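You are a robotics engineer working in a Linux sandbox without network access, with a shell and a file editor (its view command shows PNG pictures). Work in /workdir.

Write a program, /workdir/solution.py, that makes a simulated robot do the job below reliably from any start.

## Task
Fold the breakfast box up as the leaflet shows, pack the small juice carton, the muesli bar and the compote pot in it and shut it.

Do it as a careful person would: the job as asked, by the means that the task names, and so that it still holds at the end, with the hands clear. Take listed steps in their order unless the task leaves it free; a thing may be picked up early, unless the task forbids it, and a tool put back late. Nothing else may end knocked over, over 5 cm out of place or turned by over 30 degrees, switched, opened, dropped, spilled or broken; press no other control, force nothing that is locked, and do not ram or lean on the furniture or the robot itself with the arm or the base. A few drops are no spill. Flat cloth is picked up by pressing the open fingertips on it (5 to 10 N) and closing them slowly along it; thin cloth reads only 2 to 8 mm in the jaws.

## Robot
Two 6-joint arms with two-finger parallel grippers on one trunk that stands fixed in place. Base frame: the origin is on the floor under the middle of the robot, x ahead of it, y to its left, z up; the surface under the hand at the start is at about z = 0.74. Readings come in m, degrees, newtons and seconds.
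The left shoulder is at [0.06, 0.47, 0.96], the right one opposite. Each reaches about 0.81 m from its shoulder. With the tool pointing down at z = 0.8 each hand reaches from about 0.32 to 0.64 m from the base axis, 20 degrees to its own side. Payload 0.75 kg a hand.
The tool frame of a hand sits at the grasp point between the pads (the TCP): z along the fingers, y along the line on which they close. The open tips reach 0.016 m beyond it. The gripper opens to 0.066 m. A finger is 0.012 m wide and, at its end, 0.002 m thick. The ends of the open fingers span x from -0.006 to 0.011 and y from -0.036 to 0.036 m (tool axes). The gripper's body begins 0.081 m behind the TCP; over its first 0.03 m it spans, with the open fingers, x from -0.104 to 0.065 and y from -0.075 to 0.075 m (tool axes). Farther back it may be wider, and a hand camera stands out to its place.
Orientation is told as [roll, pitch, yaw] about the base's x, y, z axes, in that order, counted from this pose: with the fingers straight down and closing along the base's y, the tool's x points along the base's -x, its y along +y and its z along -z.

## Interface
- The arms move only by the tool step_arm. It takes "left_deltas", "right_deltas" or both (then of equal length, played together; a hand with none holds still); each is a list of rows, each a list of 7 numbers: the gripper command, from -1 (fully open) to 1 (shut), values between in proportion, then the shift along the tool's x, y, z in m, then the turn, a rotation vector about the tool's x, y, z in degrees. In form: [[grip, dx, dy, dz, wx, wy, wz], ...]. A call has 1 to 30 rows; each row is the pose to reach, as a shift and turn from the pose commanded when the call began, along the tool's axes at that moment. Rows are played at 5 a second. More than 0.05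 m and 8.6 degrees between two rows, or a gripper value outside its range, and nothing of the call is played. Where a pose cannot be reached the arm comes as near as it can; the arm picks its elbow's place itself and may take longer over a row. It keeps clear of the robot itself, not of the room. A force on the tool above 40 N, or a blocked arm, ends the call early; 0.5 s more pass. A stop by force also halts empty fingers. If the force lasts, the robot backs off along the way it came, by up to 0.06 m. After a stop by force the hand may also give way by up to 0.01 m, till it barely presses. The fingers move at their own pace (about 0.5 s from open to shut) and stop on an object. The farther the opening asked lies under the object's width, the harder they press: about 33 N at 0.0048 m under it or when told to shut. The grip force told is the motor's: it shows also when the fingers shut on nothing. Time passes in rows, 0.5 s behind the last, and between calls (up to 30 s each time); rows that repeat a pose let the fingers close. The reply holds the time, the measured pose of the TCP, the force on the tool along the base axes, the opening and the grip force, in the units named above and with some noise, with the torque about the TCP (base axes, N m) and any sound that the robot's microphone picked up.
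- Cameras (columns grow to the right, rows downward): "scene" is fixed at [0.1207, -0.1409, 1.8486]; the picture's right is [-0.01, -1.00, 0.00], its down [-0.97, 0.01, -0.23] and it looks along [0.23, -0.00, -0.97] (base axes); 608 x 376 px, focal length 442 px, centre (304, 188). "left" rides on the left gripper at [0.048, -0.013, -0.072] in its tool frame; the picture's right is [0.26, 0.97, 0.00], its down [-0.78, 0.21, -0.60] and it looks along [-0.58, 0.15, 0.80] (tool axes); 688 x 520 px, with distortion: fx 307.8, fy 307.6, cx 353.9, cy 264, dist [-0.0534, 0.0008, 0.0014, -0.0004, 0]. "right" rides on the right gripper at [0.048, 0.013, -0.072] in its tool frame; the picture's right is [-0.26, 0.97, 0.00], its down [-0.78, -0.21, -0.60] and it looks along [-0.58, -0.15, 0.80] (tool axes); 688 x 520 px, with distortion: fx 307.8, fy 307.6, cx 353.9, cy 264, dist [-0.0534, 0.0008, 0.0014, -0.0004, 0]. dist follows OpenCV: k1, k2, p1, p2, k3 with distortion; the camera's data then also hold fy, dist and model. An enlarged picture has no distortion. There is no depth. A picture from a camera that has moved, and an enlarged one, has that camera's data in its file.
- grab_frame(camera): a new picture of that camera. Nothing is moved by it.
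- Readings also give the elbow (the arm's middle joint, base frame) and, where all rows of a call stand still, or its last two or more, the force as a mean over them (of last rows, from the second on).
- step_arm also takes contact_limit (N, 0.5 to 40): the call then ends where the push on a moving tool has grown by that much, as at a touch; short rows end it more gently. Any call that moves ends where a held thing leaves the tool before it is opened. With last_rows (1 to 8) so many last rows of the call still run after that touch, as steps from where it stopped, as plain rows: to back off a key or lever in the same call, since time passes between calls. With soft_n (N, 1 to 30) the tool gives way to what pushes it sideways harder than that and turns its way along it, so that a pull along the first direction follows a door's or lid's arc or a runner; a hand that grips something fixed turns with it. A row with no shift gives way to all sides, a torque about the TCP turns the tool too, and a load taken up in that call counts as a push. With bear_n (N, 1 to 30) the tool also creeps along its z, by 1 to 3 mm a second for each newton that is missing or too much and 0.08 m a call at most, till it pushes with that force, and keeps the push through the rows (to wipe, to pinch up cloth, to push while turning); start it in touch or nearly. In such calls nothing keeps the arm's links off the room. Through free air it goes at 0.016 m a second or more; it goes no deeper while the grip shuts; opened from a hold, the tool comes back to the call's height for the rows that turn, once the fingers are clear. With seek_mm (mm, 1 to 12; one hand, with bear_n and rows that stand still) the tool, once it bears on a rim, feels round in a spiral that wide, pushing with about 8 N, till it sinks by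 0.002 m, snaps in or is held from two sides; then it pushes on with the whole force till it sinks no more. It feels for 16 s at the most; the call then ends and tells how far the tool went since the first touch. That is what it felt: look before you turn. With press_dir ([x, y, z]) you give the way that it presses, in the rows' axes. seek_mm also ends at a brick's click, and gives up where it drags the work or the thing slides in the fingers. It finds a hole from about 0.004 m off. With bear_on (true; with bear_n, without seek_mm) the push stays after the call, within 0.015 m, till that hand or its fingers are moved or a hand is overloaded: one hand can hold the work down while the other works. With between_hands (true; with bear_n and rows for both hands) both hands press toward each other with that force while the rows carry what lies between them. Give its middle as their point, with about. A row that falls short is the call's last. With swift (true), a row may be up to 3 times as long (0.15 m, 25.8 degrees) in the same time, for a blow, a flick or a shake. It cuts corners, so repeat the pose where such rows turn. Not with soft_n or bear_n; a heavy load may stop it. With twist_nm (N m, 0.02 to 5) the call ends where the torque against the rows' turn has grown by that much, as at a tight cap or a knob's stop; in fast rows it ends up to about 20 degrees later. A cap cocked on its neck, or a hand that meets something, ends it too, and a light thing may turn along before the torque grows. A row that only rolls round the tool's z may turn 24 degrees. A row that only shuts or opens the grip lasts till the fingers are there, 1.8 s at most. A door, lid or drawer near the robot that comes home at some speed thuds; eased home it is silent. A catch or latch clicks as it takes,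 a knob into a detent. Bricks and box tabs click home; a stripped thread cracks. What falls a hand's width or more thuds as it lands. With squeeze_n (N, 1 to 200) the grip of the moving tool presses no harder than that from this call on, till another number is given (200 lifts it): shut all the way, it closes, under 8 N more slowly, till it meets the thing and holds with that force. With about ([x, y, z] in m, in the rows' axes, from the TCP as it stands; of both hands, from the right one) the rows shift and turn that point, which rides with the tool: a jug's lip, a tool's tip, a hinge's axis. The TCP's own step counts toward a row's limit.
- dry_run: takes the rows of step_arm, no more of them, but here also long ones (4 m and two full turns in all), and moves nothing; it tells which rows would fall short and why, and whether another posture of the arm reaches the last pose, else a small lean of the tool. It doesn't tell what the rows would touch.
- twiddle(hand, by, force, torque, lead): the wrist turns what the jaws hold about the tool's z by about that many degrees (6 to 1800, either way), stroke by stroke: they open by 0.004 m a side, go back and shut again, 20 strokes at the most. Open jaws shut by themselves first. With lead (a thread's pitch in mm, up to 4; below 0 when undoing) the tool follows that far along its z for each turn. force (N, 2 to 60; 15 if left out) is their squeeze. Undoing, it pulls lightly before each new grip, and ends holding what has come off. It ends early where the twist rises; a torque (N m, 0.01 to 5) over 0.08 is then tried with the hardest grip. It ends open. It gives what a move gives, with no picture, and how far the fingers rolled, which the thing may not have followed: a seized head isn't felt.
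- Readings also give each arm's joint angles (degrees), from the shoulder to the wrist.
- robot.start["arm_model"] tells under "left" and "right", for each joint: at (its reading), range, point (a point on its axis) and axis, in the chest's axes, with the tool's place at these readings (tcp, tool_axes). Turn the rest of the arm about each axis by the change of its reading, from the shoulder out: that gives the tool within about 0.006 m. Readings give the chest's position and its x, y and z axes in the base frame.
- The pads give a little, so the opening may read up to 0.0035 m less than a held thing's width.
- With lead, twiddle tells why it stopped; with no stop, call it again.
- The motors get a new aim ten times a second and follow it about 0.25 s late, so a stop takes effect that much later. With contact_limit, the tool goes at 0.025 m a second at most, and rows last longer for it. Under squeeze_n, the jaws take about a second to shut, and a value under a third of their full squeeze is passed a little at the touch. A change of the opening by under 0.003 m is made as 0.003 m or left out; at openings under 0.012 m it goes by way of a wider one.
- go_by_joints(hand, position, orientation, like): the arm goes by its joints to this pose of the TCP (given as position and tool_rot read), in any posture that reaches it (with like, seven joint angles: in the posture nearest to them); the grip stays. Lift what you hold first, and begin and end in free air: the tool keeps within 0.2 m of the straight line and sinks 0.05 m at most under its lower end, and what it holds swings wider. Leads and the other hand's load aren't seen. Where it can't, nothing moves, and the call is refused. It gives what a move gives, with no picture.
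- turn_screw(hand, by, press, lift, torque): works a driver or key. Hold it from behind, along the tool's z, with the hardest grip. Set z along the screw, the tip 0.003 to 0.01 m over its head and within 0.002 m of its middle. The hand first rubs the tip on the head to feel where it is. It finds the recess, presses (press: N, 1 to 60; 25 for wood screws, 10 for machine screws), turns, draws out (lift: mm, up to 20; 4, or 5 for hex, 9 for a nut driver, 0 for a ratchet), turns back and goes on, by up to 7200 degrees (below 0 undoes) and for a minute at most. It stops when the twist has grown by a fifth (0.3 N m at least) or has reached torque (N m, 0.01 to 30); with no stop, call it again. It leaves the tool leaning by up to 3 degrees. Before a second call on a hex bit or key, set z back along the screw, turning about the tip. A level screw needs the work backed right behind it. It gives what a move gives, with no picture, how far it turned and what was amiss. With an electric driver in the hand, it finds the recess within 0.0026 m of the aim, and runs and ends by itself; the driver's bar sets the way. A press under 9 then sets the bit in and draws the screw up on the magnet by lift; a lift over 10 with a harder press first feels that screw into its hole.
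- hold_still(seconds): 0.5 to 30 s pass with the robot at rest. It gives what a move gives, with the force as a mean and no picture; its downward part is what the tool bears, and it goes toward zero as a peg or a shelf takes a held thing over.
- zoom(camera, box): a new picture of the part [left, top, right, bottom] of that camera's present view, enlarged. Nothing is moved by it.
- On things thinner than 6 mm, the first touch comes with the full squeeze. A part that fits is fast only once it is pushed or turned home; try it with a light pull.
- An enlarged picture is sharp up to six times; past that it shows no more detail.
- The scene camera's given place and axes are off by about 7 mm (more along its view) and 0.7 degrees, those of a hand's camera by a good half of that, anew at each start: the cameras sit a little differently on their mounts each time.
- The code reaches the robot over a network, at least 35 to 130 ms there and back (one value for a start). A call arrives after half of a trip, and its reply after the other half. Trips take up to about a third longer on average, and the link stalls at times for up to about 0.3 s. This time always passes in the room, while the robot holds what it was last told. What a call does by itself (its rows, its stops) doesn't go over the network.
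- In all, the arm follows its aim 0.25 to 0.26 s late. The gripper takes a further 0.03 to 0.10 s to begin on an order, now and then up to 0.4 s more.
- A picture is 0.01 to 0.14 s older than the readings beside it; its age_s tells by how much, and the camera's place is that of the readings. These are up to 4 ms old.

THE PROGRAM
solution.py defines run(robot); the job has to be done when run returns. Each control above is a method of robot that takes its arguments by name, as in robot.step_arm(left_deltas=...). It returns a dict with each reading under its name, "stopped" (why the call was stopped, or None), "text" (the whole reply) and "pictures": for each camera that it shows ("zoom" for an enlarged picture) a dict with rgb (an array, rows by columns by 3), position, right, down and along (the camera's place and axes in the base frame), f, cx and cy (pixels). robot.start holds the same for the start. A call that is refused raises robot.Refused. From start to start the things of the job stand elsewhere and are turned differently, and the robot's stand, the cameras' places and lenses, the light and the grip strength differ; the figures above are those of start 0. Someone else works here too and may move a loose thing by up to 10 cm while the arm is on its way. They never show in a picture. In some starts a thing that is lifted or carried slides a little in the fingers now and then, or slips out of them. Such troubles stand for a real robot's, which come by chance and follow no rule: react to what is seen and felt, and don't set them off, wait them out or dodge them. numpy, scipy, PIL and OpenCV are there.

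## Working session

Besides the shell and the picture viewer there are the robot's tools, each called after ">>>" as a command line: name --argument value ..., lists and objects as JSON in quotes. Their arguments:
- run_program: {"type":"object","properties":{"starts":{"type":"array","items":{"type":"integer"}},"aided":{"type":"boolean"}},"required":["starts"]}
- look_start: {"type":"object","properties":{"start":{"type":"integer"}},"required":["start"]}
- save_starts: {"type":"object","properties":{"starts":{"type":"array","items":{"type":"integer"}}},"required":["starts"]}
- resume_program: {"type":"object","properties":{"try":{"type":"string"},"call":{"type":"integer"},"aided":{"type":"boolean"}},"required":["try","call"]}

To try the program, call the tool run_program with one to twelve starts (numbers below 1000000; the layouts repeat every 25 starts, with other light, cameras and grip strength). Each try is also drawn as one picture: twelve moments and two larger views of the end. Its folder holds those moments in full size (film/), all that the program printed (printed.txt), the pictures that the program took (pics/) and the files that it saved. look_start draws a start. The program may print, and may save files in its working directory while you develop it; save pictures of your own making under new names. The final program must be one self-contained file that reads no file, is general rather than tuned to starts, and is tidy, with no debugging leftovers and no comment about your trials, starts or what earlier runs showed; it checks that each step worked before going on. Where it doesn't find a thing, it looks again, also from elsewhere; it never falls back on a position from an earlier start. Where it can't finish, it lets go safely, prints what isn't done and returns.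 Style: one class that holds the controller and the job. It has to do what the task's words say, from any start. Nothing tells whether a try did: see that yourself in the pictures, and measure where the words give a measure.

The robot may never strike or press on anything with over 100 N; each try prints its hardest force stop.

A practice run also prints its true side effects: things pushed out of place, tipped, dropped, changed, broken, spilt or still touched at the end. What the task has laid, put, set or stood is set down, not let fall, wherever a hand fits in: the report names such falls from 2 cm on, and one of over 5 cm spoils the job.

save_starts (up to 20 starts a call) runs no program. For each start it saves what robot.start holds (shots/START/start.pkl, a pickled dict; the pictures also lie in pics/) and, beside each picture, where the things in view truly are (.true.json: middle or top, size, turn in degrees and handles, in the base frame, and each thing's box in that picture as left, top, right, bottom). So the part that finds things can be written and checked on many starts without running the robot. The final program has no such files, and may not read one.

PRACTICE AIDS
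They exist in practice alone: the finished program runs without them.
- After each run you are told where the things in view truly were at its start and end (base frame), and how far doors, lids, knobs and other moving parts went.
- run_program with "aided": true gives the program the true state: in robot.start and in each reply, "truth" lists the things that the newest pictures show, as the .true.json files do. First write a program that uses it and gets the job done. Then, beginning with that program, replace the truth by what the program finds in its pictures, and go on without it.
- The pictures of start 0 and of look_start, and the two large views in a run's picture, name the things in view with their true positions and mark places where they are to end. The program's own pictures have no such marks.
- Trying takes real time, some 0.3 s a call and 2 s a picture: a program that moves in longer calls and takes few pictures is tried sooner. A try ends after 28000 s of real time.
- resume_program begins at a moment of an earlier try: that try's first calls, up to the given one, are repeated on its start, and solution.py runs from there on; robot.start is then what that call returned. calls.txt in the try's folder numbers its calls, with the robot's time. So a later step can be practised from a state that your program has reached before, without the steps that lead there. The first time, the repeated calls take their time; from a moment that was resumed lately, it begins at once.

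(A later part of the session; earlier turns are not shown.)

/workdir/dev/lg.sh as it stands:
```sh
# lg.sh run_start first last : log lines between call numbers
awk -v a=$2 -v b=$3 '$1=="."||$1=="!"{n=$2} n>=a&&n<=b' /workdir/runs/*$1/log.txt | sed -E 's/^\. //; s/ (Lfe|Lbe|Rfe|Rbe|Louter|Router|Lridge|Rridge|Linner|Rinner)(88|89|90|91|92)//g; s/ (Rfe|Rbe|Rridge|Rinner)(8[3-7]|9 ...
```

```bash
cd /workdir/dev && tail -n +421 ../src/p4_job.py
```

```text
        return self.angle(outer) >= 85

    def by_lid(self, hand, lid, x, up, ahead, gap, pitch=28, lean=1.0):
        """A waypoint given by the front fingertip: up from the lid's hinge and ahead of the lid, at this angle."""
        swing, axes = about(2, self.box[2]) @ about(0, lid), self.tool(hand, 0, pitch, lean=lid * lean)
        rear = axes[:, 1] * np.sign(axes[:, 1] @ swing[:, 1])
        return self.spot(hand, 0, 58.5, 59) + (swing @ [SIDE[hand] * x, -ahead, up] + rear * gap / 2) / 1000, axes, gap

    def hold_lid(self):
        """The left hand pinches the lid and bends it back, out of the way of the packing."""
        hand = "left"
        self.hold_front("right")
        lid = self.angle("back") + self.angle("lid") - 90
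        self.travel(hand, *self.by_lid(hand, lid, 175, 80, 25, 50))
        self.move(hand, self.by_lid(hand, lid, 72, 45, 25, 50), step=15)
        self.grip(hand, 0)
        self.check_pinch(hand)
        self.holds[hand] = "lid"
        for stages in (np.linspace(lid, -68, 5), (-60, -45, LID_BACK)):
            self.move(hand, *[self.by_lid(hand, angle, 72, 45, 0, 0) for angle in stages], step=12)
            self.wait(2)
        self.box[STATE.index("lid")] = LID_BACK
        self.let_go("right")
        self.stand_by("right")
        self.observe({"lid": (-60, 10)})

    def bend_tuck(self):
        """Bends the tuck flap so that it still springs outward; that is what keeps the lid shut."""
        hand = "right"

        def on_tuck(angle):
            return self.by_lid(hand, LID_BACK, 40, 114.6 + 42 * cos(angle), 42 * sin(angle), 0, 45,
                               np.interp(angle, [0, 50], [0.8, 0]))

        sweep = [on_tuck(angle) for angle in np.linspace(self.angle("tuck") - 35, 127 + 7 * self.tries, 10)]
        self.travel(hand, sweep[0][0] + self.vector(hand, 0.1, 0, 0.02), *sweep[0][1:])
        self.move(hand, *sweep, step=12)
        self.move(hand, *map(on_tuck, (80, 60, 40, 20)), step=8)
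        self.shift(hand, self.vector(hand, 150, 0, 0))
        self.box[STATE.index("tuck")] = 60

    def bend_wings(self):
        """Each hand folds its wing flat on the lid; they let go one after the other, so that the box stays."""
        for hand in ("right", "left"):
            def on_wing(angle, radius=38, gap=OPEN):
                return self.by_lid(hand, LID_BACK, 98 + radius * cos(angle), 59, radius * sin(angle), gap)

            if self.holds[hand]:
                self.grip(hand, 30)
                self.move(hand, self.by_lid(hand, LID_BACK, 168, 59, 15, 30), on_wing(-15, 70))
            else:
                self.travel(hand, *on_wing(-15, 70))
            sweep = [on_wing(angle, 38, min(OPEN, 170 - angle)) for angle in np.linspace(-12, 130, 9)]
            self.play({hand: self.route(hand, on_wing(-28)) + sweep + [on_wing(145, 36, 26), on_wing(160, 35, 14),
                                                                       on_wing(176, 34, 0)]}, squeeze_n=200)
            self.holds[hand] = "wing"
        for hand in ("right", "left"):
            self.move(hand, *[self.by_lid(hand, LID_BACK, x, 59, ahead, gap)
                              for x, ahead, gap in ((68, 12, 14), (76, 24, 27), (112, 24, 27))], step=8)
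            self.move(hand, self.by_lid(hand, LID_BACK, 185, 59, 24, 27))
            self.box[STATE.index(f"{hand} wing")], self.holds[hand] = 95, None
            if hand == "right":
                self.pin(hand, self.spot(hand, 88, -32, 60), self.tool(hand, 10, 41), 8)
        self.let_go("right", 0)

    def bend_flaps(self):
        creases = {"lid": (-60, 20), "tuck": (0, 100), "left wing": (0, 112), "right wing": (0, 112)}
        if self.tries:
            self.stand_by(*HANDS, high=True)
            self.observe(creases)
        self.hold_lid()
        if self.angle("tuck") < 48:
            self.bend_tuck()
        self.bend_wings()
        self.stand_by(*HANDS, high=True)
        self.observe(creases, shift=30)
        return self.angle("tuck") > 45 and min(self.angle("left wing"), self.angle("right wing")) > 86

    def place_box(self, place=None):
        """Takes the open box by its front wall to the work place, or to this one, unless it is there."""
        hand, leeway, place = "right", [8, 12, 5], self.work_place() if place is None else place
        if np.all(np.abs(self.box[:3] - place) < leeway):
            return True
        self.travel(hand, *self.at(hand, 25, -58.5, 85, self.tool(hand, 0, 62), 22))
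        self.move(hand, self.at(hand, 5, -58.5, 44), step=15)
        self.grip(hand, 0)
        self.check_pinch(hand)
        self.box[:3] = place
        self.move(hand, self.at(hand, 5, -58.5, 44, self.tool(hand, 0, 62)), step=8)
        self.let_go(hand, 20)
        self.stand_by(hand)
        self.observe(shift=30)
        return np.all(np.abs(self.box[:3] - place) < leeway)

    def square_wings(self):
        """Presses the wings outward to a right angle, so that they will pass beside the goods."""
        hand, axes = "right", self.tool("right", 86, 38)
        creases = {"lid": (-60, 10), "left wing": (60, 112), "right wing": (60, 112)}
        if self.tries:
            self.stand_by(*HANDS, high=True)
            self.observe(creases)
        for side in HANDS:
            if self.angle(f"{side} wing") > 96:
                beside, against = (self.on_panel(side, f"{side} wing", (90, self.angle("lid"), angle), 138, 180, 6)[0]
                                   for angle in (122, 92 - 2 * self.tries))
                self.travel(hand, beside - 0.09 * axes[:, 2], axes, 0)
                self.move(hand, (beside, None, None), step=15)
                self.settle(hand)
                self.move(hand, (against, None, None), step=4)
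                self.move(hand, (beside, None, None), (beside - 0.09 * axes[:, 2], None, None), step=15)
        self.stand_by(*HANDS, high=True)
        self.observe(creases)
        return max(self.angle("left wing"), self.angle("right wing")) < 99 + 2 * self.tries

    def on_lid(self, lid, x, up, axes=None):
        return self.on_panel("left", "lid", (90, lid), x, 116.5 + up, -5)[0], axes, 0

    def lower_lid(self):
        """The left hand pushes the lid forward from behind, so far that it stays half shut."""
        lid, flat, steep = self.angle("lid"), self.tool("left", -8, 25, lean=-20), self.tool("left", -25, 45)
        self.travel("left", *self.on_lid(lid - 18, 190, 100, flat if lid < 5 else steep))
        self.move("left", self.on_lid(lid - 20, 60, 100))
        stages = [(angle, np.interp(angle - lid, [0, 40], [50, 5]), 102, flat if angle < 0 else steep)
                  for angle in np.linspace(lid, 55, 6)]
        self.move("left", *[self.on_lid(*stage) for stage in stages[:3]], step=12)
        self.move("left", *[self.on_lid(*stage) for stage in stages[3:]], step=12)
        self.move("left", *[self.on_lid(angle, 5, 102) for angle in (66, 76, 76, 76)], step=10)
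        self.move("left", self.on_lid(60, 5, 102), self.on_lid(40, 5, 102), self.on_lid(15, 5, 102), step=10)
        self.observe({"lid": (10, 70)}, shift=30)

    def by_rear_tip(self, point, lean, gap):
        axes = self.tool("right", 0, 86, 180, lean)
        return point - gap / 2000 * self.vector("right", 0, cos(lean), sin(lean)), axes, gap

    def across_corner(self, lid, tuck, spread=0):
        """The right hand's waypoint with one fingertip on the lid and one on the tuck flap, equally far from their crease."""
        point = self.on_panel("right", "lid", (90, lid), 0, 231.1 - CORNER_GRIP, CARD / 2)[0]
        return self.by_rear_tip(point, lid + tuck / 2 - 90, min(2 * CORNER_GRIP * cos(tuck / 2) + 1 + spread, OPEN))

    def over_lid(self, lid, lean):
        return self.by_rear_tip(self.on_panel("right", "lid", (90, lid), 0, 231.1 - CORNER_GRIP, CARD)[0], lean, OPEN)

    def tuck_in(self):
        """The left hand backs the box. The right one pinches across the lid's front corner, which bends the tuck flap
        in, and takes it down behind the front wall."""
        self.travel("left", *self.at("left", -10, 85, 55, self.tool("left", -28, 35), 0))
        self.move("left", self.at("left", 12, 68, 38))
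        self.settle("left")
        self.move("left", self.at("left", 12, 59, 38), step=5)
        self.holds["left"] = "box"
        self.observe({"lid": (10, 70), "tuck": (20, 110)})
        hand, lid, tuck, bent = "right", self.angle("lid"), self.angle("tuck"), 116 + 2 * self.tries
        (tip, axes, gap), inward = self.across_corner(lid, tuck), self.vector(hand, 0, 2.5 + 0.5 * self.tries, 0)
        self.travel(hand, tip - 0.035 * axes[:, 2], axes, gap)
        self.move(hand, (tip, None, None), self.across_corner(max(lid + 2, 52), tuck), step=8)
        self.play({hand: [self.across_corner(55, angle) for angle in np.linspace(tuck, bent, 9)],
                   "left": self.route("left", (None, None, None))}, {hand: inward, "left": -0.4 * inward})
        self.move(hand, self.across_corner(62, bent), self.across_corner(70, 112), step=6, push=inward)
        self.move(hand, *[self.across_corner(70, 112 - spread, spread) for spread in (5, 10, 15, 20)], self.over_lid(72, 10))
        self.move("left", self.at("left", -10, 85, 55))
        self.box[STATE.index("lid")], self.holds["left"] = 70, None

    def press_lid(self):
        """Presses the lid home under one fingertip, unless something is in its way."""
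        hand = "right"
        for lid in (80, 85, 89):
            if lid > self.angle("lid"):
                self.move(hand, self.over_lid(lid, 0), step=6)
                if self.pose(hand)[0][2] > self.aim(hand)[0][2] + 0.007:
                    break
        else:
            self.press(hand, self.over_lid(91, 0)[0], 4)
        self.shift(hand, 70 * UP, step=15)

    def shut(self):
        self.stand_by(*HANDS, high=True)
        self.observe({"lid": (-60, 95)})
        if self.angle("lid") < 25:
            self.place_box(SHUTTING_PLACE)
            self.stand_by("right", high=True)
            self.lower_lid()
        if self.angle("lid") < 66:
            self.tuck_in()
        else:
            self.travel("right", *self.over_lid(self.angle("lid") - 15, 0))
        self.press_lid()
        self.box[STATE.index("tuck")] = 89
        self.stand_by(*HANDS)
        self.observe({"lid": (20, 95)})
        return self.angle("lid") > 86

    # ------------------------------------------------------------------------------------------------ the order of work

    def attempt(self, step, *arguments):
        """Repeats a step until its own check says that it has worked."""
        troubled = False
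        for self.tries in range(6):
            try:
                if troubled:
                    troubled = False
                    self.withdraw()
                if step(*arguments):
                    return True
            except (RuntimeError, self.robot.Refused) as trouble:
                print(f"Trouble: {trouble}")
                troubled = True
        return False

    def steps(self):
        yield "find the flat box", self.calibrate
        yield "find the goods", self.look_around
        yield "move the goods aside", self.clear_goods
        yield "lay the flat box straight", self.align_blank
        for wall in END:
            yield f"fold up the {wall} wall", self.fold_wall, wall
        for hand in HANDS:
            for wall in END:
                yield f"fold in the {hand} {wall} ear", self.fold_ear, hand, wall
            yield "set the back wall upright", self.erect_back, hand
            yield f"roll in and lock the {hand} wall", self.fold_side, hand
        yield "bend the lid's flaps", self.bend_flaps
        yield "set the box straight", self.place_box
        for name in GOODS:
            yield f"pack the {name}", self.pack, name
        yield "square the wings", self.square_wings
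        yield "shut the lid", self.shut

    def work(self):
        steps = list(self.steps())
        while steps and self.attempt(*steps[0][1:]):
            steps.pop(0)
        try:
            if steps:
                self.withdraw()
            self.rest(*HANDS)
        except (RuntimeError, self.robot.Refused) as trouble:
            print(f"Trouble: {trouble}")
        print("Not done: " + ", ".join(step[0] for step in steps) if steps else "The box is folded, packed and shut.")


def run(robot):
    BreakfastPacker(robot).work()
```

```bash
cd /workdir/dev && cat ../src/p3_control.py
```

```text
# ---------------------------------------------------------------------------------------------------- the job

CAMERAS = HANDS + ("scene",)
REST = {hand: np.array([0.27, -0.49 * side, 0.93]) for hand, side in SIDE.items()}
# How far off a camera's data may be: its arm's six joints, its place (mm) and its axes.
USUAL_ERRORS = np.array([[1.2, 0.8, 0.8, 3, 1.5, 3] + [shift] * 3 + [swing] * 3
                         for shift, swing in ((4, 0.35), (4, 0.35), (10, 0.6))])
# Poses over the flat blank: x, distance from its middle to the hand's side, z, roll, pitch, yaw.
SIGHTING_POSES = [(0.38, 0.14, 0.89, 10, 0, 0), (0.36, 0.16, 0.85, 40, -10, -20), (0.33, 0.08, 0.85, 25, -15, 30),
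                  (0.36, 0.10, 0.86, 5, 5, 90), (0.40, 0.02, 0.85, 40, -15, 70), (0.42, 0.10, 0.84, 20, 10, 0)]
PARKING = {"left": [(0.33, 0.42), (0.46, 0.42)],
           "right": [(0.33, -0.48), (0.46, -0.48), (0.33, -0.59), (0.46, -0.59), (0.57, -0.48), (0.56, -0.59)]}
GRASP_HEIGHT = {"bar": 4, "juice": 18, "pot": 22}
PACKED = {"bar": (-32, 31, 12, 20), "juice": (-31, -22, 25, -15), "pot": (54, 6, 24, 0)}  # fingertips' X, Y, z, lean
END = {"back": 1, "front": -1}
LID_BACK = -34
SHUTTING_PLACE = (360, -15, -90)
CORNER_GRIP = 36
# A wall's angle as it is folded by its ear, the ear's angle there, and the slant of the fingers on the ear.
WALL_STROKE = np.array([(0, 42, 8), (15, 40, 16), (30, 35, 25), (45, 28, 33), (60, 22, 40), (80, 14, 43), (110, -3, 43),
                        (148, -24, 43), (156, -33, 43)])


class BreakfastPacker:
    """A waypoint is (place of the fingertips, tool axes, gap in mm); None keeps the value before it."""

    def __init__(self, robot):
        self.robot, self.reply = robot, robot.start
        self.errors = {camera: np.zeros(12) for camera in CAMERAS}
        self.goal, self.command, self.trend, self.trim, self.mount = {}, {}, {}, {}, {}
        self.gap = dict.fromkeys(HANDS, OPEN)
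        self.holds = dict.fromkeys(HANDS)
        self.take_over()
        for hand in HANDS:
            view, (tcp, axes) = make_view(robot.start["pictures"][hand]), self.command[hand]
            self.mount[hand] = ((view.place - tcp) @ axes, axes.T @ view.axes)
        self.scene = robot.start["pictures"]["scene"]
        self.box = np.r_[330.0, -30, -90, np.zeros(len(STATE) - 3)]
        self.leaflet = np.zeros((0, 3))
        self.goods = {}
        self.grasp_level = TABLE
        self.clicks = self.tries = 0

    # ------------------------------------------------------------------------------------------------ moving

    def call(self, name, **arguments):
        reply = getattr(self.robot, name)(**arguments)
        if "left_position" in reply:
            self.reply = reply
        self.clicks += reply["text"].count("click")
        return reply

    def joints(self, hand):
        """The joint readings, sharpened by the finer reading of the tool's place."""
        q = np.delete(self.reply[f"{hand}_joint angles"], 2)
        axes = Rotation.from_euler("xyz", self.reply[f"{hand}_tool_rot"], degrees=True).as_matrix() @ DOWNWARD
        finer = joints_for(hand, np.array(self.reply[f"{hand}_position"]), axes, q) if q[2] > 20 else q
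        return finer if np.abs(finer - q).max() < 0.5 else q

    def pose(self, hand):
        return tip_pose(hand, self.joints(hand) + self.errors[hand][:6])

    def aim(self, hand):
        return tip_pose(hand, self.goal[hand] + self.errors[hand][:6])

    def width(self, hand):
        return 1000 * self.reply[f"{hand}_width"]

    def check_pinch(self, hand):
        if not 0.3 < self.width(hand) < 9:
            raise RuntimeError(f"the card is not between the {hand} hand's fingers")

    def take_over(self):
        """Goes on from where the hands are, as the robot does after a stop."""
        for hand in HANDS:
            self.goal[hand] = self.joints(hand)
            self.command[hand] = arm(hand, self.goal[hand])[:2]
            self.trend[hand], self.trim[hand] = np.zeros(6), np.zeros(6)

    def solve(self, hand, tip, axes, gap):
        """The joint readings at which the fingertips truly are at this waypoint."""
        q = joints_for(hand, tip - axes @ TIP, axes) - self.errors[hand][:6]
        if np.any((q < JOINT_RANGE[:, 0]) | (q > JOINT_RANGE[:, 1])):
            raise RuntimeError(f"a pose is beyond the {hand} arm's joints")
        if headroom(tip, axes, gap) < 0:
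            raise RuntimeError(f"the {hand} hand would meet the table or the robot")
        return q

    def reaches(self, hand, *waypoints):
        try:
            return all(q[4] > LEAST_BEND and np.linalg.norm((arm(hand, q)[3] - shoulder(hand))[:2]) > LEAST_REACH
                       for q in (self.solve(hand, *waypoint) for waypoint in waypoints))
        except RuntimeError:
            return False

    def route(self, hand, *waypoints, step=30):
        """Rows about step mm apart on straight lines through the waypoints."""
        rows, start = [], (*self.aim(hand), self.gap[hand])
        for waypoint in waypoints:
            end = [old if new is None else new for old, new in zip(start, waypoint)]
            shift, swing = end[0] - start[0], turn_of(start[1].T @ end[1])
            count = int(max(np.linalg.norm(shift) * 1000 / step, np.linalg.norm(swing) / min(step / 2, 7))) + 1
            rows += [(start[0] + shift * k / count, start[1] @ turn(swing * k / count), end[2])
                     for k in range(1, count + 1)]
            start = end
        return rows

    def orders(self, hand, rows, push, pressing):
        """The commands that make up for sag and friction along these rows and add a push (N)."""
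        q, trend = self.goal[hand], self.trend[hand]
        if np.abs(self.joints(hand) - q).max() < 1.5 and not self.trim[hand].any():
            q = self.joints(hand)
        orders = [(*self.command[hand], self.gap[hand])]
        for k, row in enumerate(rows):
            before, q = q, self.solve(hand, *row)
            force = push * min((k + 1) / 3, 1) if pressing else push
            motion, levers = q - before, jacobian(hand, q)
            if pressing and np.any(push):
                trend, motion = 0, np.degrees(np.linalg.solve(levers, np.r_[0.005 * unit(push), 0, 0, 0]))
            trend = np.clip(np.where(motion * trend < 0, 0, trend) + motion / (JOINT_LAG / 2 + 0.05), -1, 1)
            ahead = JOINT_LAG * trend - sag(hand, q) + np.degrees(force @ levers[:3] / JOINT_STIFFNESS)
            orders.append((*arm(hand, q + ahead + self.trim[hand])[:2], row[2]))
        return orders, q, trend

    def play(self, routes, pushes=None, pressing=False, **options):
        """Plays the rows of one hand or both. A stop raises an error."""
        length = max(map(len, routes.values()))
        plans = {hand: self.orders(hand, rows + rows[-1:] * (length - len(rows)), (pushes or {}).get(hand, 0 * UP),
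                                   pressing) for hand, rows in routes.items()}
        steps = {hand: [(a, b[0] - a[0], turn_of(a[1].T @ b[1]), b[2]) for a, b in zip(plan[0], plan[0][1:])]
                 for hand, plan in plans.items()}
        parts = np.max([[int(max(np.linalg.norm(shift) / 0.048, np.linalg.norm(swing) / 8.4)) + 1
                         for _, shift, swing, _ in own] for own in steps.values()], axis=0)
        orders = {hand: [(a[0] + shift * k / count, a[1] @ turn(swing * k / count), gap)
                         for (a, shift, swing, gap), count in zip(own, parts) for k in range(1, count + 1)]
                  for hand, own in steps.items()}
        for first in range(0, parts.sum(), 30):
            deltas = {}
            for hand, own in orders.items():
                tcp, axes = self.command[hand]
                deltas[f"{hand}_deltas"] = [np.r_[1 - 2 * gap / OPEN, (place - tcp) @ axes, turn_of(axes.T @ to)].tolist()
                                            for place, to, gap in own[first:first + 30]]
            text = self.drive("step_arm", **deltas, **options)
            for hand, own in orders.items():
                *self.command[hand], self.gap[hand] = own[first:first + 30][-1]
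                if f"{hand} hand out of reach" in text:
                    self.command[hand] = arm(hand, self.joints(hand) - sag(hand, self.joints(hand)))[:2]
                    self.anchor(hand)
        for hand, plan in plans.items():
            _, self.goal[hand], self.trend[hand] = plan

    def drive(self, name, **arguments):
        reply = self.call(name, **arguments)
        if reply["stopped"]:
            self.take_over()
            raise RuntimeError(reply["stopped"])
        return reply["text"]

    def move(self, hand, *waypoints, step=30, push=0 * UP, **options):
        self.play({hand: self.route(hand, *waypoints, step=step)}, {hand: push}, **options)

    def shift(self, hand, by, **options):
        self.move(hand, (self.pose(hand)[0] + by / 1000, None, None), **options)

    def press(self, hand, tip, force, step=3, **options):
        rows = self.route(hand, (tip, None, None), step=step)
        self.play({hand: rows + rows[-1:] * (3 - len(rows))}, {hand: -force * UP}, pressing=True, **options)

    def settle(self, hand):
        """In free air, works off what the hand is left away from its aim."""
        for _ in range(3):
            if np.linalg.norm(self.pose(hand)[0] - self.aim(hand)[0]) < 0.002:
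                return
            left_over = self.goal[hand] - self.joints(hand)
            self.trim[hand] += 0.8 * left_over
            reversing = (left_over * self.trend[hand] < 0) & (np.abs(left_over) > 0.15)
            self.trend[hand] = np.where(reversing, np.sign(left_over) / 2, self.trend[hand])
            self.move(hand, (None, None, None))

    def grip(self, hand, gap, squeeze=200):
        self.gap[hand] = gap
        self.drive("step_arm", squeeze_n=squeeze, **{f"{hand}_deltas": [[1 - 2 * gap / OPEN] + [0.0] * 6] * 3})

    def wait(self, seconds):
        self.call("hold_still", seconds=seconds)

    def obstacles(self, hand):
        """Points on the box, the goods, the leaflet and the other hand."""
        tip, axes = self.aim(OTHER[hand])
        points = [box_points(self.box), hand_points(self.gap[OTHER[hand]]) @ axes.T + tip]
        return np.vstack(points + [article_points(*article) for article in self.goods.items()] + [self.leaflet])

    def detour(self, hand, tip, axes, gap):
        """Rows that lead to a waypoint by the joints, as far around the obstacles as is needed."""
        gap = self.gap[hand] if gap is None else gap
        start, end = self.goal[hand], self.solve(hand, tip, axes, gap)
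        home = joints_for(hand, np.array([0.33, -0.38 * SIDE[hand], 0.85]), DOWNWARD)
        obstacles, widest = self.obstacles(hand), max(gap, self.gap[hand])
        enough = min(20, clearance(*self.aim(hand), widest, obstacles) - 2, clearance(tip, axes, widest, obstacles) - 2)
        share = np.linspace(0, 1, 201)[:, None]
        bulge, choices = np.clip(4 * np.minimum(share, 1 - share), 0, 1), []
        for homeward, upward in ((0, 0), (0, 6), (0.3, 0), (0.3, 8), (0.7, 0), (0, 16), (1, 0), (1, 14)):
            path = start + (end - start) * np.clip(1.6 * share - 0.3, 0, 1)
            path[:, :3] += bulge * (homeward * (home - path)[:, :3] - [0, upward, 0])
            spent = np.cumsum(np.r_[0, np.abs(np.diff(path, axis=0) / [4, 4, 5, 7, 7, 8]).max(1) + 1e-9])
            picks = np.minimum(np.searchsorted(spent, np.linspace(0, spent[-1], int(spent[-1]) + 2)[1:]), 200)
            rows = [(*tip_pose(hand, q + self.errors[hand][:6]), gap) for q in path[picks]]
            choices.append((min(clearance(*row[:2], widest, obstacles) for row in rows), rows))
            if choices[-1][0] >= enough:
                break
        self.trim[hand] = np.zeros(6)
        return max(choices, key=lambda choice: choice[0])[1]

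    def travel(self, hand, tip, axes, gap=None):
        self.play({hand: self.detour(hand, tip, axes, gap)})

    def go_to_look(self, hand, tip, axes):
        """Takes the open hand as near to this pose as it reaches, and lets it come to rest."""
        nearer = (tip + share * (REST[hand] - tip) for share in np.arange(0, 1, 0.03))
        self.travel(hand, next((place for place in nearer if self.reaches(hand, (place, axes, OPEN))), tip), axes, OPEN)
        self.wait(0.5)

    def rest(self, *hands):
        self.play({hand: self.detour(hand, REST[hand], DOWNWARD, OPEN) for hand in hands})

    def anchor(self, hand):
        """Orders the present command as an absolute pose, so that the steps after it count from a known one."""
        tcp, axes = self.command[hand]
        angles = Rotation.from_matrix(axes @ DOWNWARD).as_euler("xyz", degrees=True)
        self.drive("go_by_joints", hand=hand, position=tcp.tolist(), orientation=angles.tolist(),
                   like=list(self.reply[f"{hand}_joint angles"]))

    def let_go(self, hand, gap=40, back=55):
        self.shift(hand, 0 * UP)
        self.grip(hand, gap)
        self.holds[hand] = None
        self.shift(hand, -back * self.aim(hand)[1][:, 2])

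    def withdraw(self):
        """After trouble: sets down what is carried, lets go, and draws both hands back."""
        for hand in sorted(HANDS, key=lambda hand: self.holds[hand] is not None):
            if self.holds[hand] in GOODS and self.carries(hand):
                self.shift(hand, 80 * UP, step=15)
                self.park(hand)
            elif self.pose(hand)[0][2] < 0.95:
                self.let_go(hand, min(self.width(hand) + 16, OPEN), 70)
                self.shift(hand, 25 * UP)
            self.holds[hand] = None
        for hand in HANDS:
            self.anchor(hand)

    # ------------------------------------------------------------------------------------------------ the box frame

    def angle(self, crease):
        return self.box[STATE.index(crease)]

    def vector(self, hand, x, y, z):
        return about(2, self.box[2]) @ [SIDE[hand] * x, y, z]

    def spot(self, hand, x, y, z):
        return (np.r_[self.box[:2], 1000 * TABLE] + self.vector(hand, x, y, z)) / 1000

    def tool(self, hand, azimuth, pitch, roll=0, lean=0):
        """Axes of a tool that comes from its side (azimuth above 0: from the front), camera up, leant toward -Y."""
        side = SIDE[hand]
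        return (about(2, self.box[2]) @ about(0, lean) @ about(2, 90 - side * (90 + azimuth)) @ about(1, -90 - pitch)
                @ about(2, side * roll))

    def at(self, hand, x, y, z, axes=None, gap=None):
        return self.spot(hand, x, y, z), axes, gap

    def on_panel(self, hand, name, angles, x, y, above=0):
        """A point of the blank and its panel's axes, with the creases from the floor to that panel at these angles."""
        state, crease = self.box.copy(), name
        for angle in angles[::-1]:
            state[STATE.index(crease)], crease = angle, PANELS[crease][0]
        axes, origin = (part[0, NAMES.index(name)] for part in panel_frames(state))
        return (origin + axes @ [SIDE[hand] * x, y, above]) / 1000, axes

    # ------------------------------------------------------------------------------------------------ seeing

    def camera_pose(self, view, errors):
        """Where a picture was truly taken from, given its camera's errors."""
        place, axes = view.mount
        place, axes = place + errors[6:9] / 1000, turn(errors[9:]) @ axes
        if view.camera == "scene":
            return place, axes
        tcp, tool = arm(view.camera, view.joints + errors[:6])[:2]
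        return tcp + tool @ place, tool @ axes

    def view_of(self, camera, picture):
        view = make_view(picture)
        view.camera, view.mount = camera, self.mount.get(camera, (view.place, view.axes))
        view.joints = self.joints(camera) if camera in HANDS else None
        view.place, view.axes = self.camera_pose(view, self.errors[camera])
        return view

    def look(self, camera, points=None):
        """A new picture with the robot blanked out; given points, enlarged to them."""
        if points is None:
            view = self.view_of(camera, self.call("grab_frame", camera=camera)["pictures"][camera])
        else:
            frame = frame_around(self.view_of(camera, self.scene), points)
            view = self.view_of(camera, self.call("zoom", camera=camera, box=frame)["pictures"]["zoom"])
        hide(view, [PLATE], 2)
        for hand in HANDS:
            tip, axes = self.pose(hand)
            pieces = hand_pieces(self.width(hand)) @ axes.T + tip
            if hand == camera:
                hide(view, pieces[:FINGER_PIECES], 10)
            else:
                hide(view, [*pieces, *arm_pieces(hand, self.joints(hand) + self.errors[hand][:6])], 2)
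        return view

    def survey(self):
        """Pictures of the whole table: from the scene camera, then from the hands."""
        self.rest(*HANDS)
        yield self.look("scene")
        for hand in HANDS[::-1]:
            for x, y, yaw, tilt in ((0.42, 0.36, 10, 28), (0.30, 0.42, 0, 0), (0.40, 0.52, -10, 25), (0.36, 0.2, 20, 10)):
                axes = about(2, SIDE[hand] * yaw) @ about(1, -tilt) @ DOWNWARD
                self.go_to_look(hand, np.array([x, -SIDE[hand] * y, 1.0]), axes)
                yield self.look(hand)
            self.rest(hand)

    def find_blank(self):
        for view in self.survey():
            state = search_box([view], self.box, carried_by("floor"), 220, 65)
            fit = refine_box([view], state, np.r_[30, 30, 10, np.full(len(STATE) - 3, 0.01)])
            if fit.share > 0.33:
                self.box = fit.state
                return
        raise RuntimeError("the flat box is not in sight")

    def sight(self, camera):
        """A picture of the flat blank and the blank's pose in it, in a list that is empty if the fit is poor."""
        view = self.look(camera, box_points(self.box) if camera == "scene" else None)
        axes, origin = view.axes.T @ about(2, self.box[2]), (self.spot("right", 0, 0, 0) - view.place) @ view.axes
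        fits = [sight_blank(view, axes, origin, (70, 40, 24, 12, 6, 3, 3)[first:]) for first in (3, 1, 0)]
        good = [(view, fit) for fit in fits if fit and fit.hits > 60 and fit.share > 0.6]
        return sorted(good, key=lambda sighting: -sighting[1].hits)[:1]

    def fit_errors(self, sightings):
        """Finds the errors of joints and cameras, and the blank's place, that explain these sightings."""
        floor = np.diag(np.repeat([0.0004, 0.0015], 3) ** 2)
        weights = [np.linalg.cholesky(np.linalg.inv(np.linalg.inv(fit.information) + floor)).T for _, fit in sightings]

        def misfit(values):
            errors = dict(zip(CAMERAS, values[3:].reshape(3, 12)))
            parts = [(values[:3] - self.box[:3]) / [40, 40, 5], values[3:] / USUAL_ERRORS.ravel()]
            for (view, fit), weight in zip(sightings, weights):
                place, axes = self.camera_pose(view, errors[view.camera])
                swing = axes.T @ about(2, values[2]) @ fit.axes.T
                shift = swing @ (fit.middle - fit.origin) + (np.r_[values[:2] / 1000, TABLE] - place) @ axes - fit.middle
                parts.append(weight @ np.r_[shift, np.radians(turn_of(swing))])
            return np.concatenate(parts)

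        values = least_squares(misfit, np.concatenate([self.box[:3], *self.errors.values()]), loss="soft_l1", f_scale=2,
                               ftol=1e-4).x
        self.box[:3], self.errors = values[:3], dict(zip(CAMERAS, values[3:].reshape(3, 12)))

    def calibrate(self):
        """Measures the arms' and cameras' errors against the flat blank, which must lie still meanwhile."""
        self.errors = {camera: np.zeros(12) for camera in CAMERAS}
        self.rest(*HANDS)
        for hand in HANDS:
            self.anchor(hand)
        self.find_blank()
        before = self.sight("scene")
        sightings = before.copy()
        for hand, side in SIDE.items():
            for x, y, z, roll, pitch, yaw in SIGHTING_POSES:
                tip = np.array([x, self.box[1] / 1000 - side * y, z + 0.015 * self.tries])
                axes = about(0, side * roll) @ about(1, pitch) @ about(2, side * yaw) @ DOWNWARD
                self.go_to_look(hand, tip, axes)
                sightings += self.sight(hand)
                self.fit_errors(sightings)
            self.stand_by(hand)
            sightings += self.sight(hand)
            self.fit_errors(sightings)
            self.rest(hand)
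        moved = any(np.linalg.norm(a.origin - b.origin) > 0.008 for (_, a), (_, b) in zip(before, self.sight("scene")))
        return not moved and all(sum(view.camera == hand for view, _ in sightings) >= 4 for hand in HANDS)

    def look_around(self):
        """Looks for the leaflet and for the goods whose places are not known."""
        for view in self.survey():
            for name in GOODS.keys() - self.goods.keys():
                article = find_article(view, name, (0.2, -0.66), (0.82, 0.6), 3)
                if article.score > 0.45:
                    self.goods[name] = article
            if not len(self.leaflet) and (place := find_leaflet(view)) is not None:
                self.leaflet = leaflet_points(place)
            if len(self.leaflet) and len(self.goods) == len(GOODS):
                break
        return len(self.goods) == len(GOODS)

    def stand_by(self, *hands, high=False):
        """Takes the hands to the box's sides, from where their cameras see it."""
        middle = np.r_[np.clip(self.box[:2] / 1000, (0.33, -0.15), (0.42, 0.15)), TABLE + (0.2 if high else 0.135)]
        self.play({hand: self.detour(hand, middle - [0, 0.25 * SIDE[hand], 0],
                                     about(2, -90 - self.box[2]) @ self.tool(hand, 0, 20 if high else 30), None)
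                   for hand in hands})

    def observe(self, creases=(), shift=12):
        """Measures the box anew. Creases maps those that have been worked on to the range that each may lie in."""
        creases = dict(creases)
        for name, limits in creases.items():
            self.box[STATE.index(name)] = np.mean(limits)
        for effort in range(4):
            free = [hand for hand in HANDS if not self.holds[hand]]
            if effort > 1 and free:
                self.stand_by(*free, high=effort > 2)
            if effort != 1:
                views = [self.look("scene", box_points(self.box) if effort < 3 else None), *map(self.look, HANDS)]
            fit = track_box(views, self.box, creases, 120 if effort else shift)
            if fit.share > 0.33 - 0.015 * effort and max(fit.unsure[[0, 1, 2, *map(STATE.index, creases)]]) < 4 + effort:
                self.box = fit.state
                return
        raise RuntimeError("the box does not look as it should")
```

```bash
cd /workdir && cat dev/wrap.py && ls runs/076_start29 | head -80 | tr '\n' ' ' && sh dev/lg.sh 076_start29 51 100 | cut -c1-200
```

```text
"""Dev wrapper: logs, truth checks, saved views, checkpoints."""
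import pickle, glob, time, os, traceback, inspect
import final
from final import *
np.set_printoptions(suppress=True, linewidth=200, legacy='1.25')
N={'bar':'muesli bar','juice':'small juice carton','pot':'compote pot'}
def crease(n): return n[14:].replace('lid wing','wing').replace('wall top','ridge').replace(' wall','').replace(' flap','')
def short(n): return n.replace('left ','L').replace('right ','R').replace('front ear','fe').replace('back ear','be')
def ints(v): return '('+','.join(str(int(round(x))) for x in v)+')'
def text(st): return ints(st[:3])+' '+' '.join(f'{short(n)}{v:.0f}' for n,v in zip(STATE[3:],st[3:]) if abs(v)>2.5)
def packed(v): return dict({k:x for k,x in v.__dict__.items() if k not in('rgb','gray','maps','free')},rgb=cv2.imencode('.png',v.rgb.astype(np.uint8))[1],free=np.packbits(v.free))
def unpacked(d):
    rgb=cv2.imdecode(d['rgb'],1); v=make_view(dict(rgb=rgb,right=[1,0,0],down=[0,1,0],along=[0,0,1],position=[0,0,0],f=1,cx=0,cy=0))
    v.__dict__.update({k:x for k,x in d.items() if k not in('rgb','free')}); v.free=np.unpackbits(d['free'])[:v.gray.size].reshape(v.gray.shape); return v
class Halt(Exception): pass
final.print=lambda t: None if t.startswith('Trouble') else print(t[:60])
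class Dev(BreakfastPacker):
    lean_on_truth=False; max_tries=3
    def __init__(s,robot,ck=None):
        s.out=open('log.txt','w'); s.calls=0; s.true={}; s.nobs=0; s.moved=0; s.servo=[]; s.film=[]; s.first=0; s.aided='truth' in robot.start
        if ck: s.__dict__.update(pickle.load(open(glob.glob(f'/workdir/runs/{ck}.ck')[0],'rb'))); s.robot=robot; s.aided='truth' in robot.start
        else: super().__init__(robot)
        if not hasattr(final,'plain'): final.plain=(final.track_box,final.find_article)
        final.track_box=s.track; final.find_article=s.article
    def log(s,*a): print(*a,file=s.out,flush=True)
    def call(s,name,**kw):
        s.calls+=1; r=super().call(name,**kw)
        if name in('step_arm','go_by_joints'): s.moved=s.calls
        for t in r.get('truth',[]): s.true[t['name']]=dict(t,when=s.calls)
        for l in r['text'].split('\n'):
            if l and 'times; it has' not in l and not l.startswith(('left_','right_','time','chest','left joints','right joints','taken','stops so far')): s.log('!',s.calls,l[:220])
        return r
    def truth(s):
        st=s.box.copy(); t=s.true.get('breakfast box')
        if not t: return st
        st[:3]=t['centre'][0]*1000,t['centre'][1]*1000,t['yaw']
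        for n,p in s.true.items():
            if 'now' in p and n.startswith('breakfast box '): st[STATE.index(crease(n))]=p['now']
        return st
    def full_truth(s,vis):
        def stale(): return [n for n in NAMES[1:] if not any(crease(k)==n and t['when']>=s.moved for k,t in s.true.items() if 'now' in t)]
        tried=[]
        for _ in range(3):
            todo=sorted((n for n in stale() if n not in tried),key=lambda n:-abs(vis-s.truth())[STATE.index(n)])
            if not todo or abs(vis-s.truth())[STATE.index(todo[0])]<4: break
            tried.append(todo[0]); k=NAMES.index(todo[0]); P=placed(panel_frames(vis),EDGES.panel[EDGES.panel==k],EDGES.place[EDGES.panel==k])[0]
            s.call('zoom',camera='scene',box=frame_around(s.view_of('scene',s.scene),P))
        T=s.truth(); old=stale()
        for n in old:
            T[STATE.index(n)]=vis[STATE.index(n)]
            for k,t in s.true.items():
                if 'now' in t and crease(k)==n: t['now']=T[STATE.index(n)]
        return T,old
    def track(s,views,state,*a,**kw):
        t=time.process_time(); r=final.plain[0](views,state,*a,**kw); t=time.process_time()-t; T,old=s.full_truth(r.state) if s.aided else (None,[]); s.nobs+=1
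        pickle.dump(dict(views=[packed(v) for v in views],state=state,args=a,kw=kw,truth=T,stale=old,result=r,step=s.step,offset=getattr(s,'offset',None)),open(f'obs{s.nobs:03}.pk','wb'))
        u=max(r.unsure[[0,1,2,*map(STATE.index,a[0])]])
        if T is None: s.log('O',s.nobs,text(r.state),f'share {r.share:.2f} u{u:.1f}'); return r
        if not hasattr(s,'offset'): s.offset=np.r_[(r.state-T)[:3],np.zeros(len(T)-3)]; s.log('offset',s.offset[:3].round(1))
        e=r.state-T-s.offset; bad=[f'{short(n)}{v:+.0f}' for n,v,l in zip(STATE,e,[3.5,3.5,2.5]+[25 if 'ridge' in n or 'inner' in n else 6 for n in STATE[3:]]) if abs(v)>l]
        s.log('O',s.nobs,text(T+s.offset),f'share {r.share:.2f} u{u:.1f} err',ints(e[:3]),*(['BAD']+bad if bad else []),*['?'+short(n) for n in old if n in a[0]])
        if s.lean_on_truth and bad: return SimpleNamespace(state=T+s.offset,unsure=r.unsure*0,share=1)
        return r
    def article(s,view,name,*a):
        r=final.plain[1](view,name,*a); T=s.true.get(N[name]); s.nobs+=1
        pickle.dump(dict(view=packed(view),name=name,args=a,truth=T,result=r),open(f'art{s.nobs:03}.pk','wb'))
        s.log('A',s.nobs,view.camera,name,f'{r.score:.2f}',ints(r.place*1000),T and ('err',ints((r.place-T['centre'][:2])*1000),round((r.yaw-T['yaw']+90)%180-90) if name!='pot' else '',T['foot_top_z'][0],T['tilt'])); return r
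    def fit_errors(s,sightings):
        super().fit_errors(sightings); s.log('c',len(sightings),sightings and (sightings[-1][0].camera,sightings[-1][1].hits,round(sightings[-1][1].share,2)),s.box[:3].round(1))
    def drive(s,name,**kw):
        try: return super().drive(name,**kw)
        except RuntimeError: s.note(HANDS,'STOP'); raise
    def note(s,hands,tag=''):
        B=about(2,s.box[2]); C=s.spot('right',0,0,0); T=s.truth(); ch=np.abs(T-getattr(s,'lastT',T*0))>1.5; s.lastT=np.where(ch,T,getattr(s,'lastT',T))
        fr=inspect.currentframe()
        while fr.f_back and (not fr.f_code.co_filename.endswith('final.py') or fr.f_code.co_name in('play','drive','move','shift','press','move_fork','travel','grip')): fr=fr.f_back
        s.log('.',s.calls,f'{fr.f_code.co_name}:{fr.f_lineno-fr.f_code.co_firstlineno}'+tag,*[f"{h[0].upper()}{ints((s.pose(h)[0]-C)@B*1000)}e{ints((s.pose(h)[0]-s.aim(h)[0])@B*1000)}F{ints(np.array(s.reply[h+'_wrist_force'])@B)}w{s.width(h):.{int(s.width(h)<3)}f}/{s.reply[h+'_grasp_force']:.0f}" for h in hands],
              *([f'{short(n)}{v:.0f}' for n,v,c in zip(STATE,T,ch) if c] if s.aided else []))
        s.film.append((s.calls,T,{h:s.pose(h)+(s.width(h),) for h in HANDS},{n:s.true.get(N[n]) for n in N}))
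    def play(s,routes,pushes=None,*a,**kw):
        super().play(routes,pushes,*a,**kw); s.note(routes)
        for h in routes: s.servo.append((h,inspect.currentframe().f_back.f_code.co_name,s.goal[h],s.trend[h],s.trim[h].copy(),s.joints(h)))
    def detour(s,hand,tip,axes,gap):
        rows=super().detour(hand,tip,axes,gap); ob=s.obstacles(hand); w=max(s.gap[hand],rows[-1][2]); c=[clearance(*r[:2],w,ob) for r in [s.aim(hand)]+rows]
        if min(c)<6: s.log('D',hand,inspect.currentframe().f_back.f_back.f_code.co_name,'clear',ints([c[0],min(c),c[-1]]))
        return rows
    def grip(s,h,*a,**kw): super().grip(h,*a,**kw); s.note([h],'grip')
    def steps(s): return list(super().steps())[s.first:s.until]
    def attempt(s,step,*a):
        k=s.first; s.step=f'{step.__name__} {" ".join(map(str,a))}'
        d={k:v for k,v in s.__dict__.items() if k not in('robot','out','servo','film','lean_on_truth','max_tries')}; d['reply']={k:v for k,v in s.reply.items() if k!='pictures'}; pickle.dump(d,open(f'{k}.ck','wb'))
        def logged(*a):
            if s.tries>=s.max_tries: raise Halt()
            s.log(f'#{k}',s.step,'try',s.tries,'call',s.calls,'t',round(s.reply['time']))
            try: return step(*a)
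            except Exception as e: s.log('X',type(e).__name__,str(e)[:100],[f'{f.name}:{f.lineno}' for f in traceback.extract_tb(e.__traceback__) if f.filename.endswith('final.py')][:3]); raise
        try: return super().attempt(logged,*a)
        finally: s.first+=1; pickle.dump((s.servo,s.film),open('film.pk','wb'))
def runner(until=99,resume=None,cls=Dev,**options):
    def run(robot):
        start=os.path.basename(os.getcwd()).split('start')[-1]; ck=resume.get(int(start.split('_')[0])) if isinstance(resume,dict) else resume
        t=time.time(); s=cls(robot,ck); s.until=until; patch=options.get('patch'); s.__dict__.update({k:v for k,v in options.items() if k!='patch'}); patch and patch(s)
        try:
            if until<99:
                if all(s.attempt(*st[1:]) for st in s.steps()): s.attempt(lambda:True)
            else: s.work()
        except Halt: pass
        s.log('END',s.first,s.step,text(s.truth()),f"t {s.reply['time']:.0f} real {time.time()-t:.0f}")
    return run
0.ck 1.ck 10.ck 11.ck 12.ck 13.ck 14.ck 2.ck 3.ck 4.ck 5.ck 6.ck 7.ck 8.ck 9.ck art001.pk art002.pk art003.pk art005.pk art006.pk art007.pk art008.pk calls.txt film film.pk film.png log.txt obs004.pk obs009.pk obs010.pk obs011.pk obs012.pk obs013.pk obs014.pk obs015.pk obs016.pk obs017.pk obs018.pk obs019.pk obs020.pk obs021.pk obs022.pk obs023.pk obs024.pk obs025.pk obs026.pk pics printed.txt solution.py A 5 right juice 0.87 (486,-243) ('err', '(1,1)', 0, 0.74, 0)
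A 6 right juice 0.75 (486,-243) ('err', '(1,1)', 0, 0.74, 0)
61 pick_up:18 R(268,147,48)e(0,-1,0)F(1,1,3)w66/0
62 pick_up:20 R(268,148,18)e(0,0,0)F(0,1,3)w66/0
63 pick_up:22grip R(268,147,16)e(0,-1,-2)F(1,-2,4)w45/8
65 pick_up:26 R(268,147,16)e(0,-1,-2)F(-1,2,-4)w45/8
66 pick_up:26 R(269,145,23)e(1,-2,-5)F(-2,2,-8)w45/8
67 pick_up:26 R(269,147,60)e(0,-1,-4)F(-2,1,-8)w45/8
68 park:12 R(503,-13,64)e(0,-2,0)F(1,8,-5)w45/8
69 park:13 R(503,-14,26)e(0,-3,0)F(0,2,2)w45/9
70 settle:9 R(505,-12,26)e(2,-1,0)F(0,-4,-4)w45/8
71 park:15 R(505,-11,17)e(1,1,-1)F(1,0,2)w45/8
72 let_go:1 R(505,-10,16)e(0,1,-1)F(-1,-8,7)w45/8
73 let_go:2grip R(505,-10,16)e(0,0,-1)F(1,0,-1)w66/0
74 let_go:4 R(506,-8,98)e(1,2,1)F(0,-1,-7)w66/0
A 7 right pot 0.95 (574,-86) ('err', '(4,1)', '', 0.739, 4)
A 8 right pot 0.94 (574,-86) ('err', '(4,1)', '', 0.739, 4)
81 pick_up:18 R(116,232,53)e(1,1,3)F(10,-13,2)w66/0
82 settle:9 R(116,232,50)e(0,1,0)F(9,-12,3)w66/0
83 pick_up:20 R(111,239,23)e(1,0,1)F(10,-13,3)w66/0
84 pick_up:22grip R(110,241,23)e(0,2,1)F(3,-6,3)w55/8
86 pick_up:26 R(110,241,23)e(0,2,1)F(4,-5,4)w55/8
87 pick_up:26 R(112,238,25)e(2,-2,-7)F(-3,4,-8)w55/8
88 pick_up:26 R(112,237,61)e(2,-2,-7)F(-3,3,-8)w55/8
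89 park:12 R(504,116,66)e(-1,-2,-2)F(1,0,-3)w55/8
90 park:13 R(504,116,32)e(-1,-3,-1)F(0,1,4)w55/8
91 settle:9 R(504,118,33)e(-1,-1,0)F(-1,-8,1)w55/8
92 park:15 R(505,120,25)e(0,1,0)F(0,0,4)w55/8
93 let_go:1 R(506,120,24)e(0,1,-1)F(-1,-7,2)w55/8
94 let_go:2grip R(506,120,24)e(0,1,0)F(1,3,0)w66/0
! 95 heard: thud
95 let_go:4 R(522,100,101)e(0,2,1)F(1,8,-4)w66/0
#3 align_blank  try 0 call 95 t 137
O 9 (336,24,-89)  share 0.54 u0.3 err (0,0,0)
99 pin:2 L(-135,29,47)e(0,-1,0)F(-4,-6,3)
100 pin:3 L(-134,31,12)e(1,1,-1)F(-2,-3,5)
```

```bash
cd /workdir && ls shots | tr '\n' ' '; ls shots/4 shots/4/pics; ls runs/076_start29/film runs/076_start29/pics | head -60 | tr '\n' ' '; cat shots/4/pics/*scene*.true.json | head -c 1500
```

```text
0 1 10 11 12 13 14 15 16 17 18 19 2 20 21 22 23 24 3 4 5 6 7 8 9 shots/4:
pics
start.pkl

shots/4/pics:
000_left.json
000_left.png
000_left.true.json
000_right.json
000_right.png
000_right.true.json
000_scene.json
000_scene.png
000_scene.true.json
runs/076_start29/film: 00_0s.png 01_17s.png 02_43s.png 03_79s.png 04_102s.png 05_130s.png 06_162s.png 07_206s.png 08_261s.png 09_371s.png 10_462s.png 11_567s.png  runs/076_start29/pics: 000_left.json 000_left.png 000_right.json 000_right.png 000_scene.json 000_scene.png 006_scene.json 006_scene.png 007_zoom.json 007_zoom.png 011_left.json 011_left.png 015_left.json 015_left.png 018_left.json 018_left.png 022_left.json 022_left.png 026_left.json 026_left.png 029_left.json 029_left.png 032_left.json 032_left.png 037_right.json 037_right.png 041_right.json 041_right.png 045_right.json 045_right.png 048_right.json 048_right.png 052_right.json 052_right.png 056_right.json 056_right.png 058_right.json 058_right.png 061_zoom.json 061_zoom.png 063_scene.json 063_scene.png 064_zoom.json 064_zoom.png 065_left.json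 {"time_s": 0.0, "things": [{"name": "breakfast box", "centre": [0.335, 0.022, 0.741], "size": [0.211, 0.117, 0.002], "yaw": -89.0, "tilt": 0, "foot_top_z": [0.74, 0.742], "box": [319, 164, 395, 231]}, {"name": "small juice carton", "centre": [0.486, -0.244, 0.756], "size": [0.105, 0.047, 0.033], "yaw": 17.0, "tilt": 0, "foot_top_z": [0.74, 0.773], "box": [333, 111, 370, 131]}, {"name": "breakfast box inside", "top": [0.339, 0.023, 0.742], "size": [0.172, 0.091], "yaw": -89.0}, {"name": "muesli bar", "centre": [0.469, 0.465, 0.749], "size": [0.1, 0.04, 0.018], "yaw": 146.0, "tilt": 0, "foot_top_z": [0.74, 0.758], "box": [186, 278, 219, 329]}, {"name": "compote pot", "centre": [0.57, -0.087, 0.759], "size": [0.058, 0.058, 0.035], "yaw": -17.0, "tilt": 4, "foot_top_z": [0.739, 0.779], "box": [291, 127, 311, 147]}, {"name": "breakfast box right front ear", "centre": [0.251, -0.108, 0.741], "handles": [[0.255, -0.129, 0.741]], "moves": "turns", "axis": [-1.0, -0.02, 0.0], "pivot": [0.248, -0.082, 0.741], "now": 0.0, "shut_open": [90.0, 0.0], "box": [396, 167, 419, 185]}, {"name": "breakfast box right outer wall", "centre": [0.337, -0.112, 0.741], "moves": "turns", "axis": [-1.0, -0.02, 0.0], "pivot": [0.336, -0.083, 0.741], "now": 0.0, "shut_open": [90.0, 0.0], "box": [355, 152, 403, 178]}, {"name": "breakfast box right wall top", "centre": [0.337, -0.144, 0.741], "moves": "turns", "axis": [-1.0, -0.02, 0.0], "pivot": [0.337, -0.141, 0.741], "now": -0.0, "shut_open": [90.0, 0.0], 
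```

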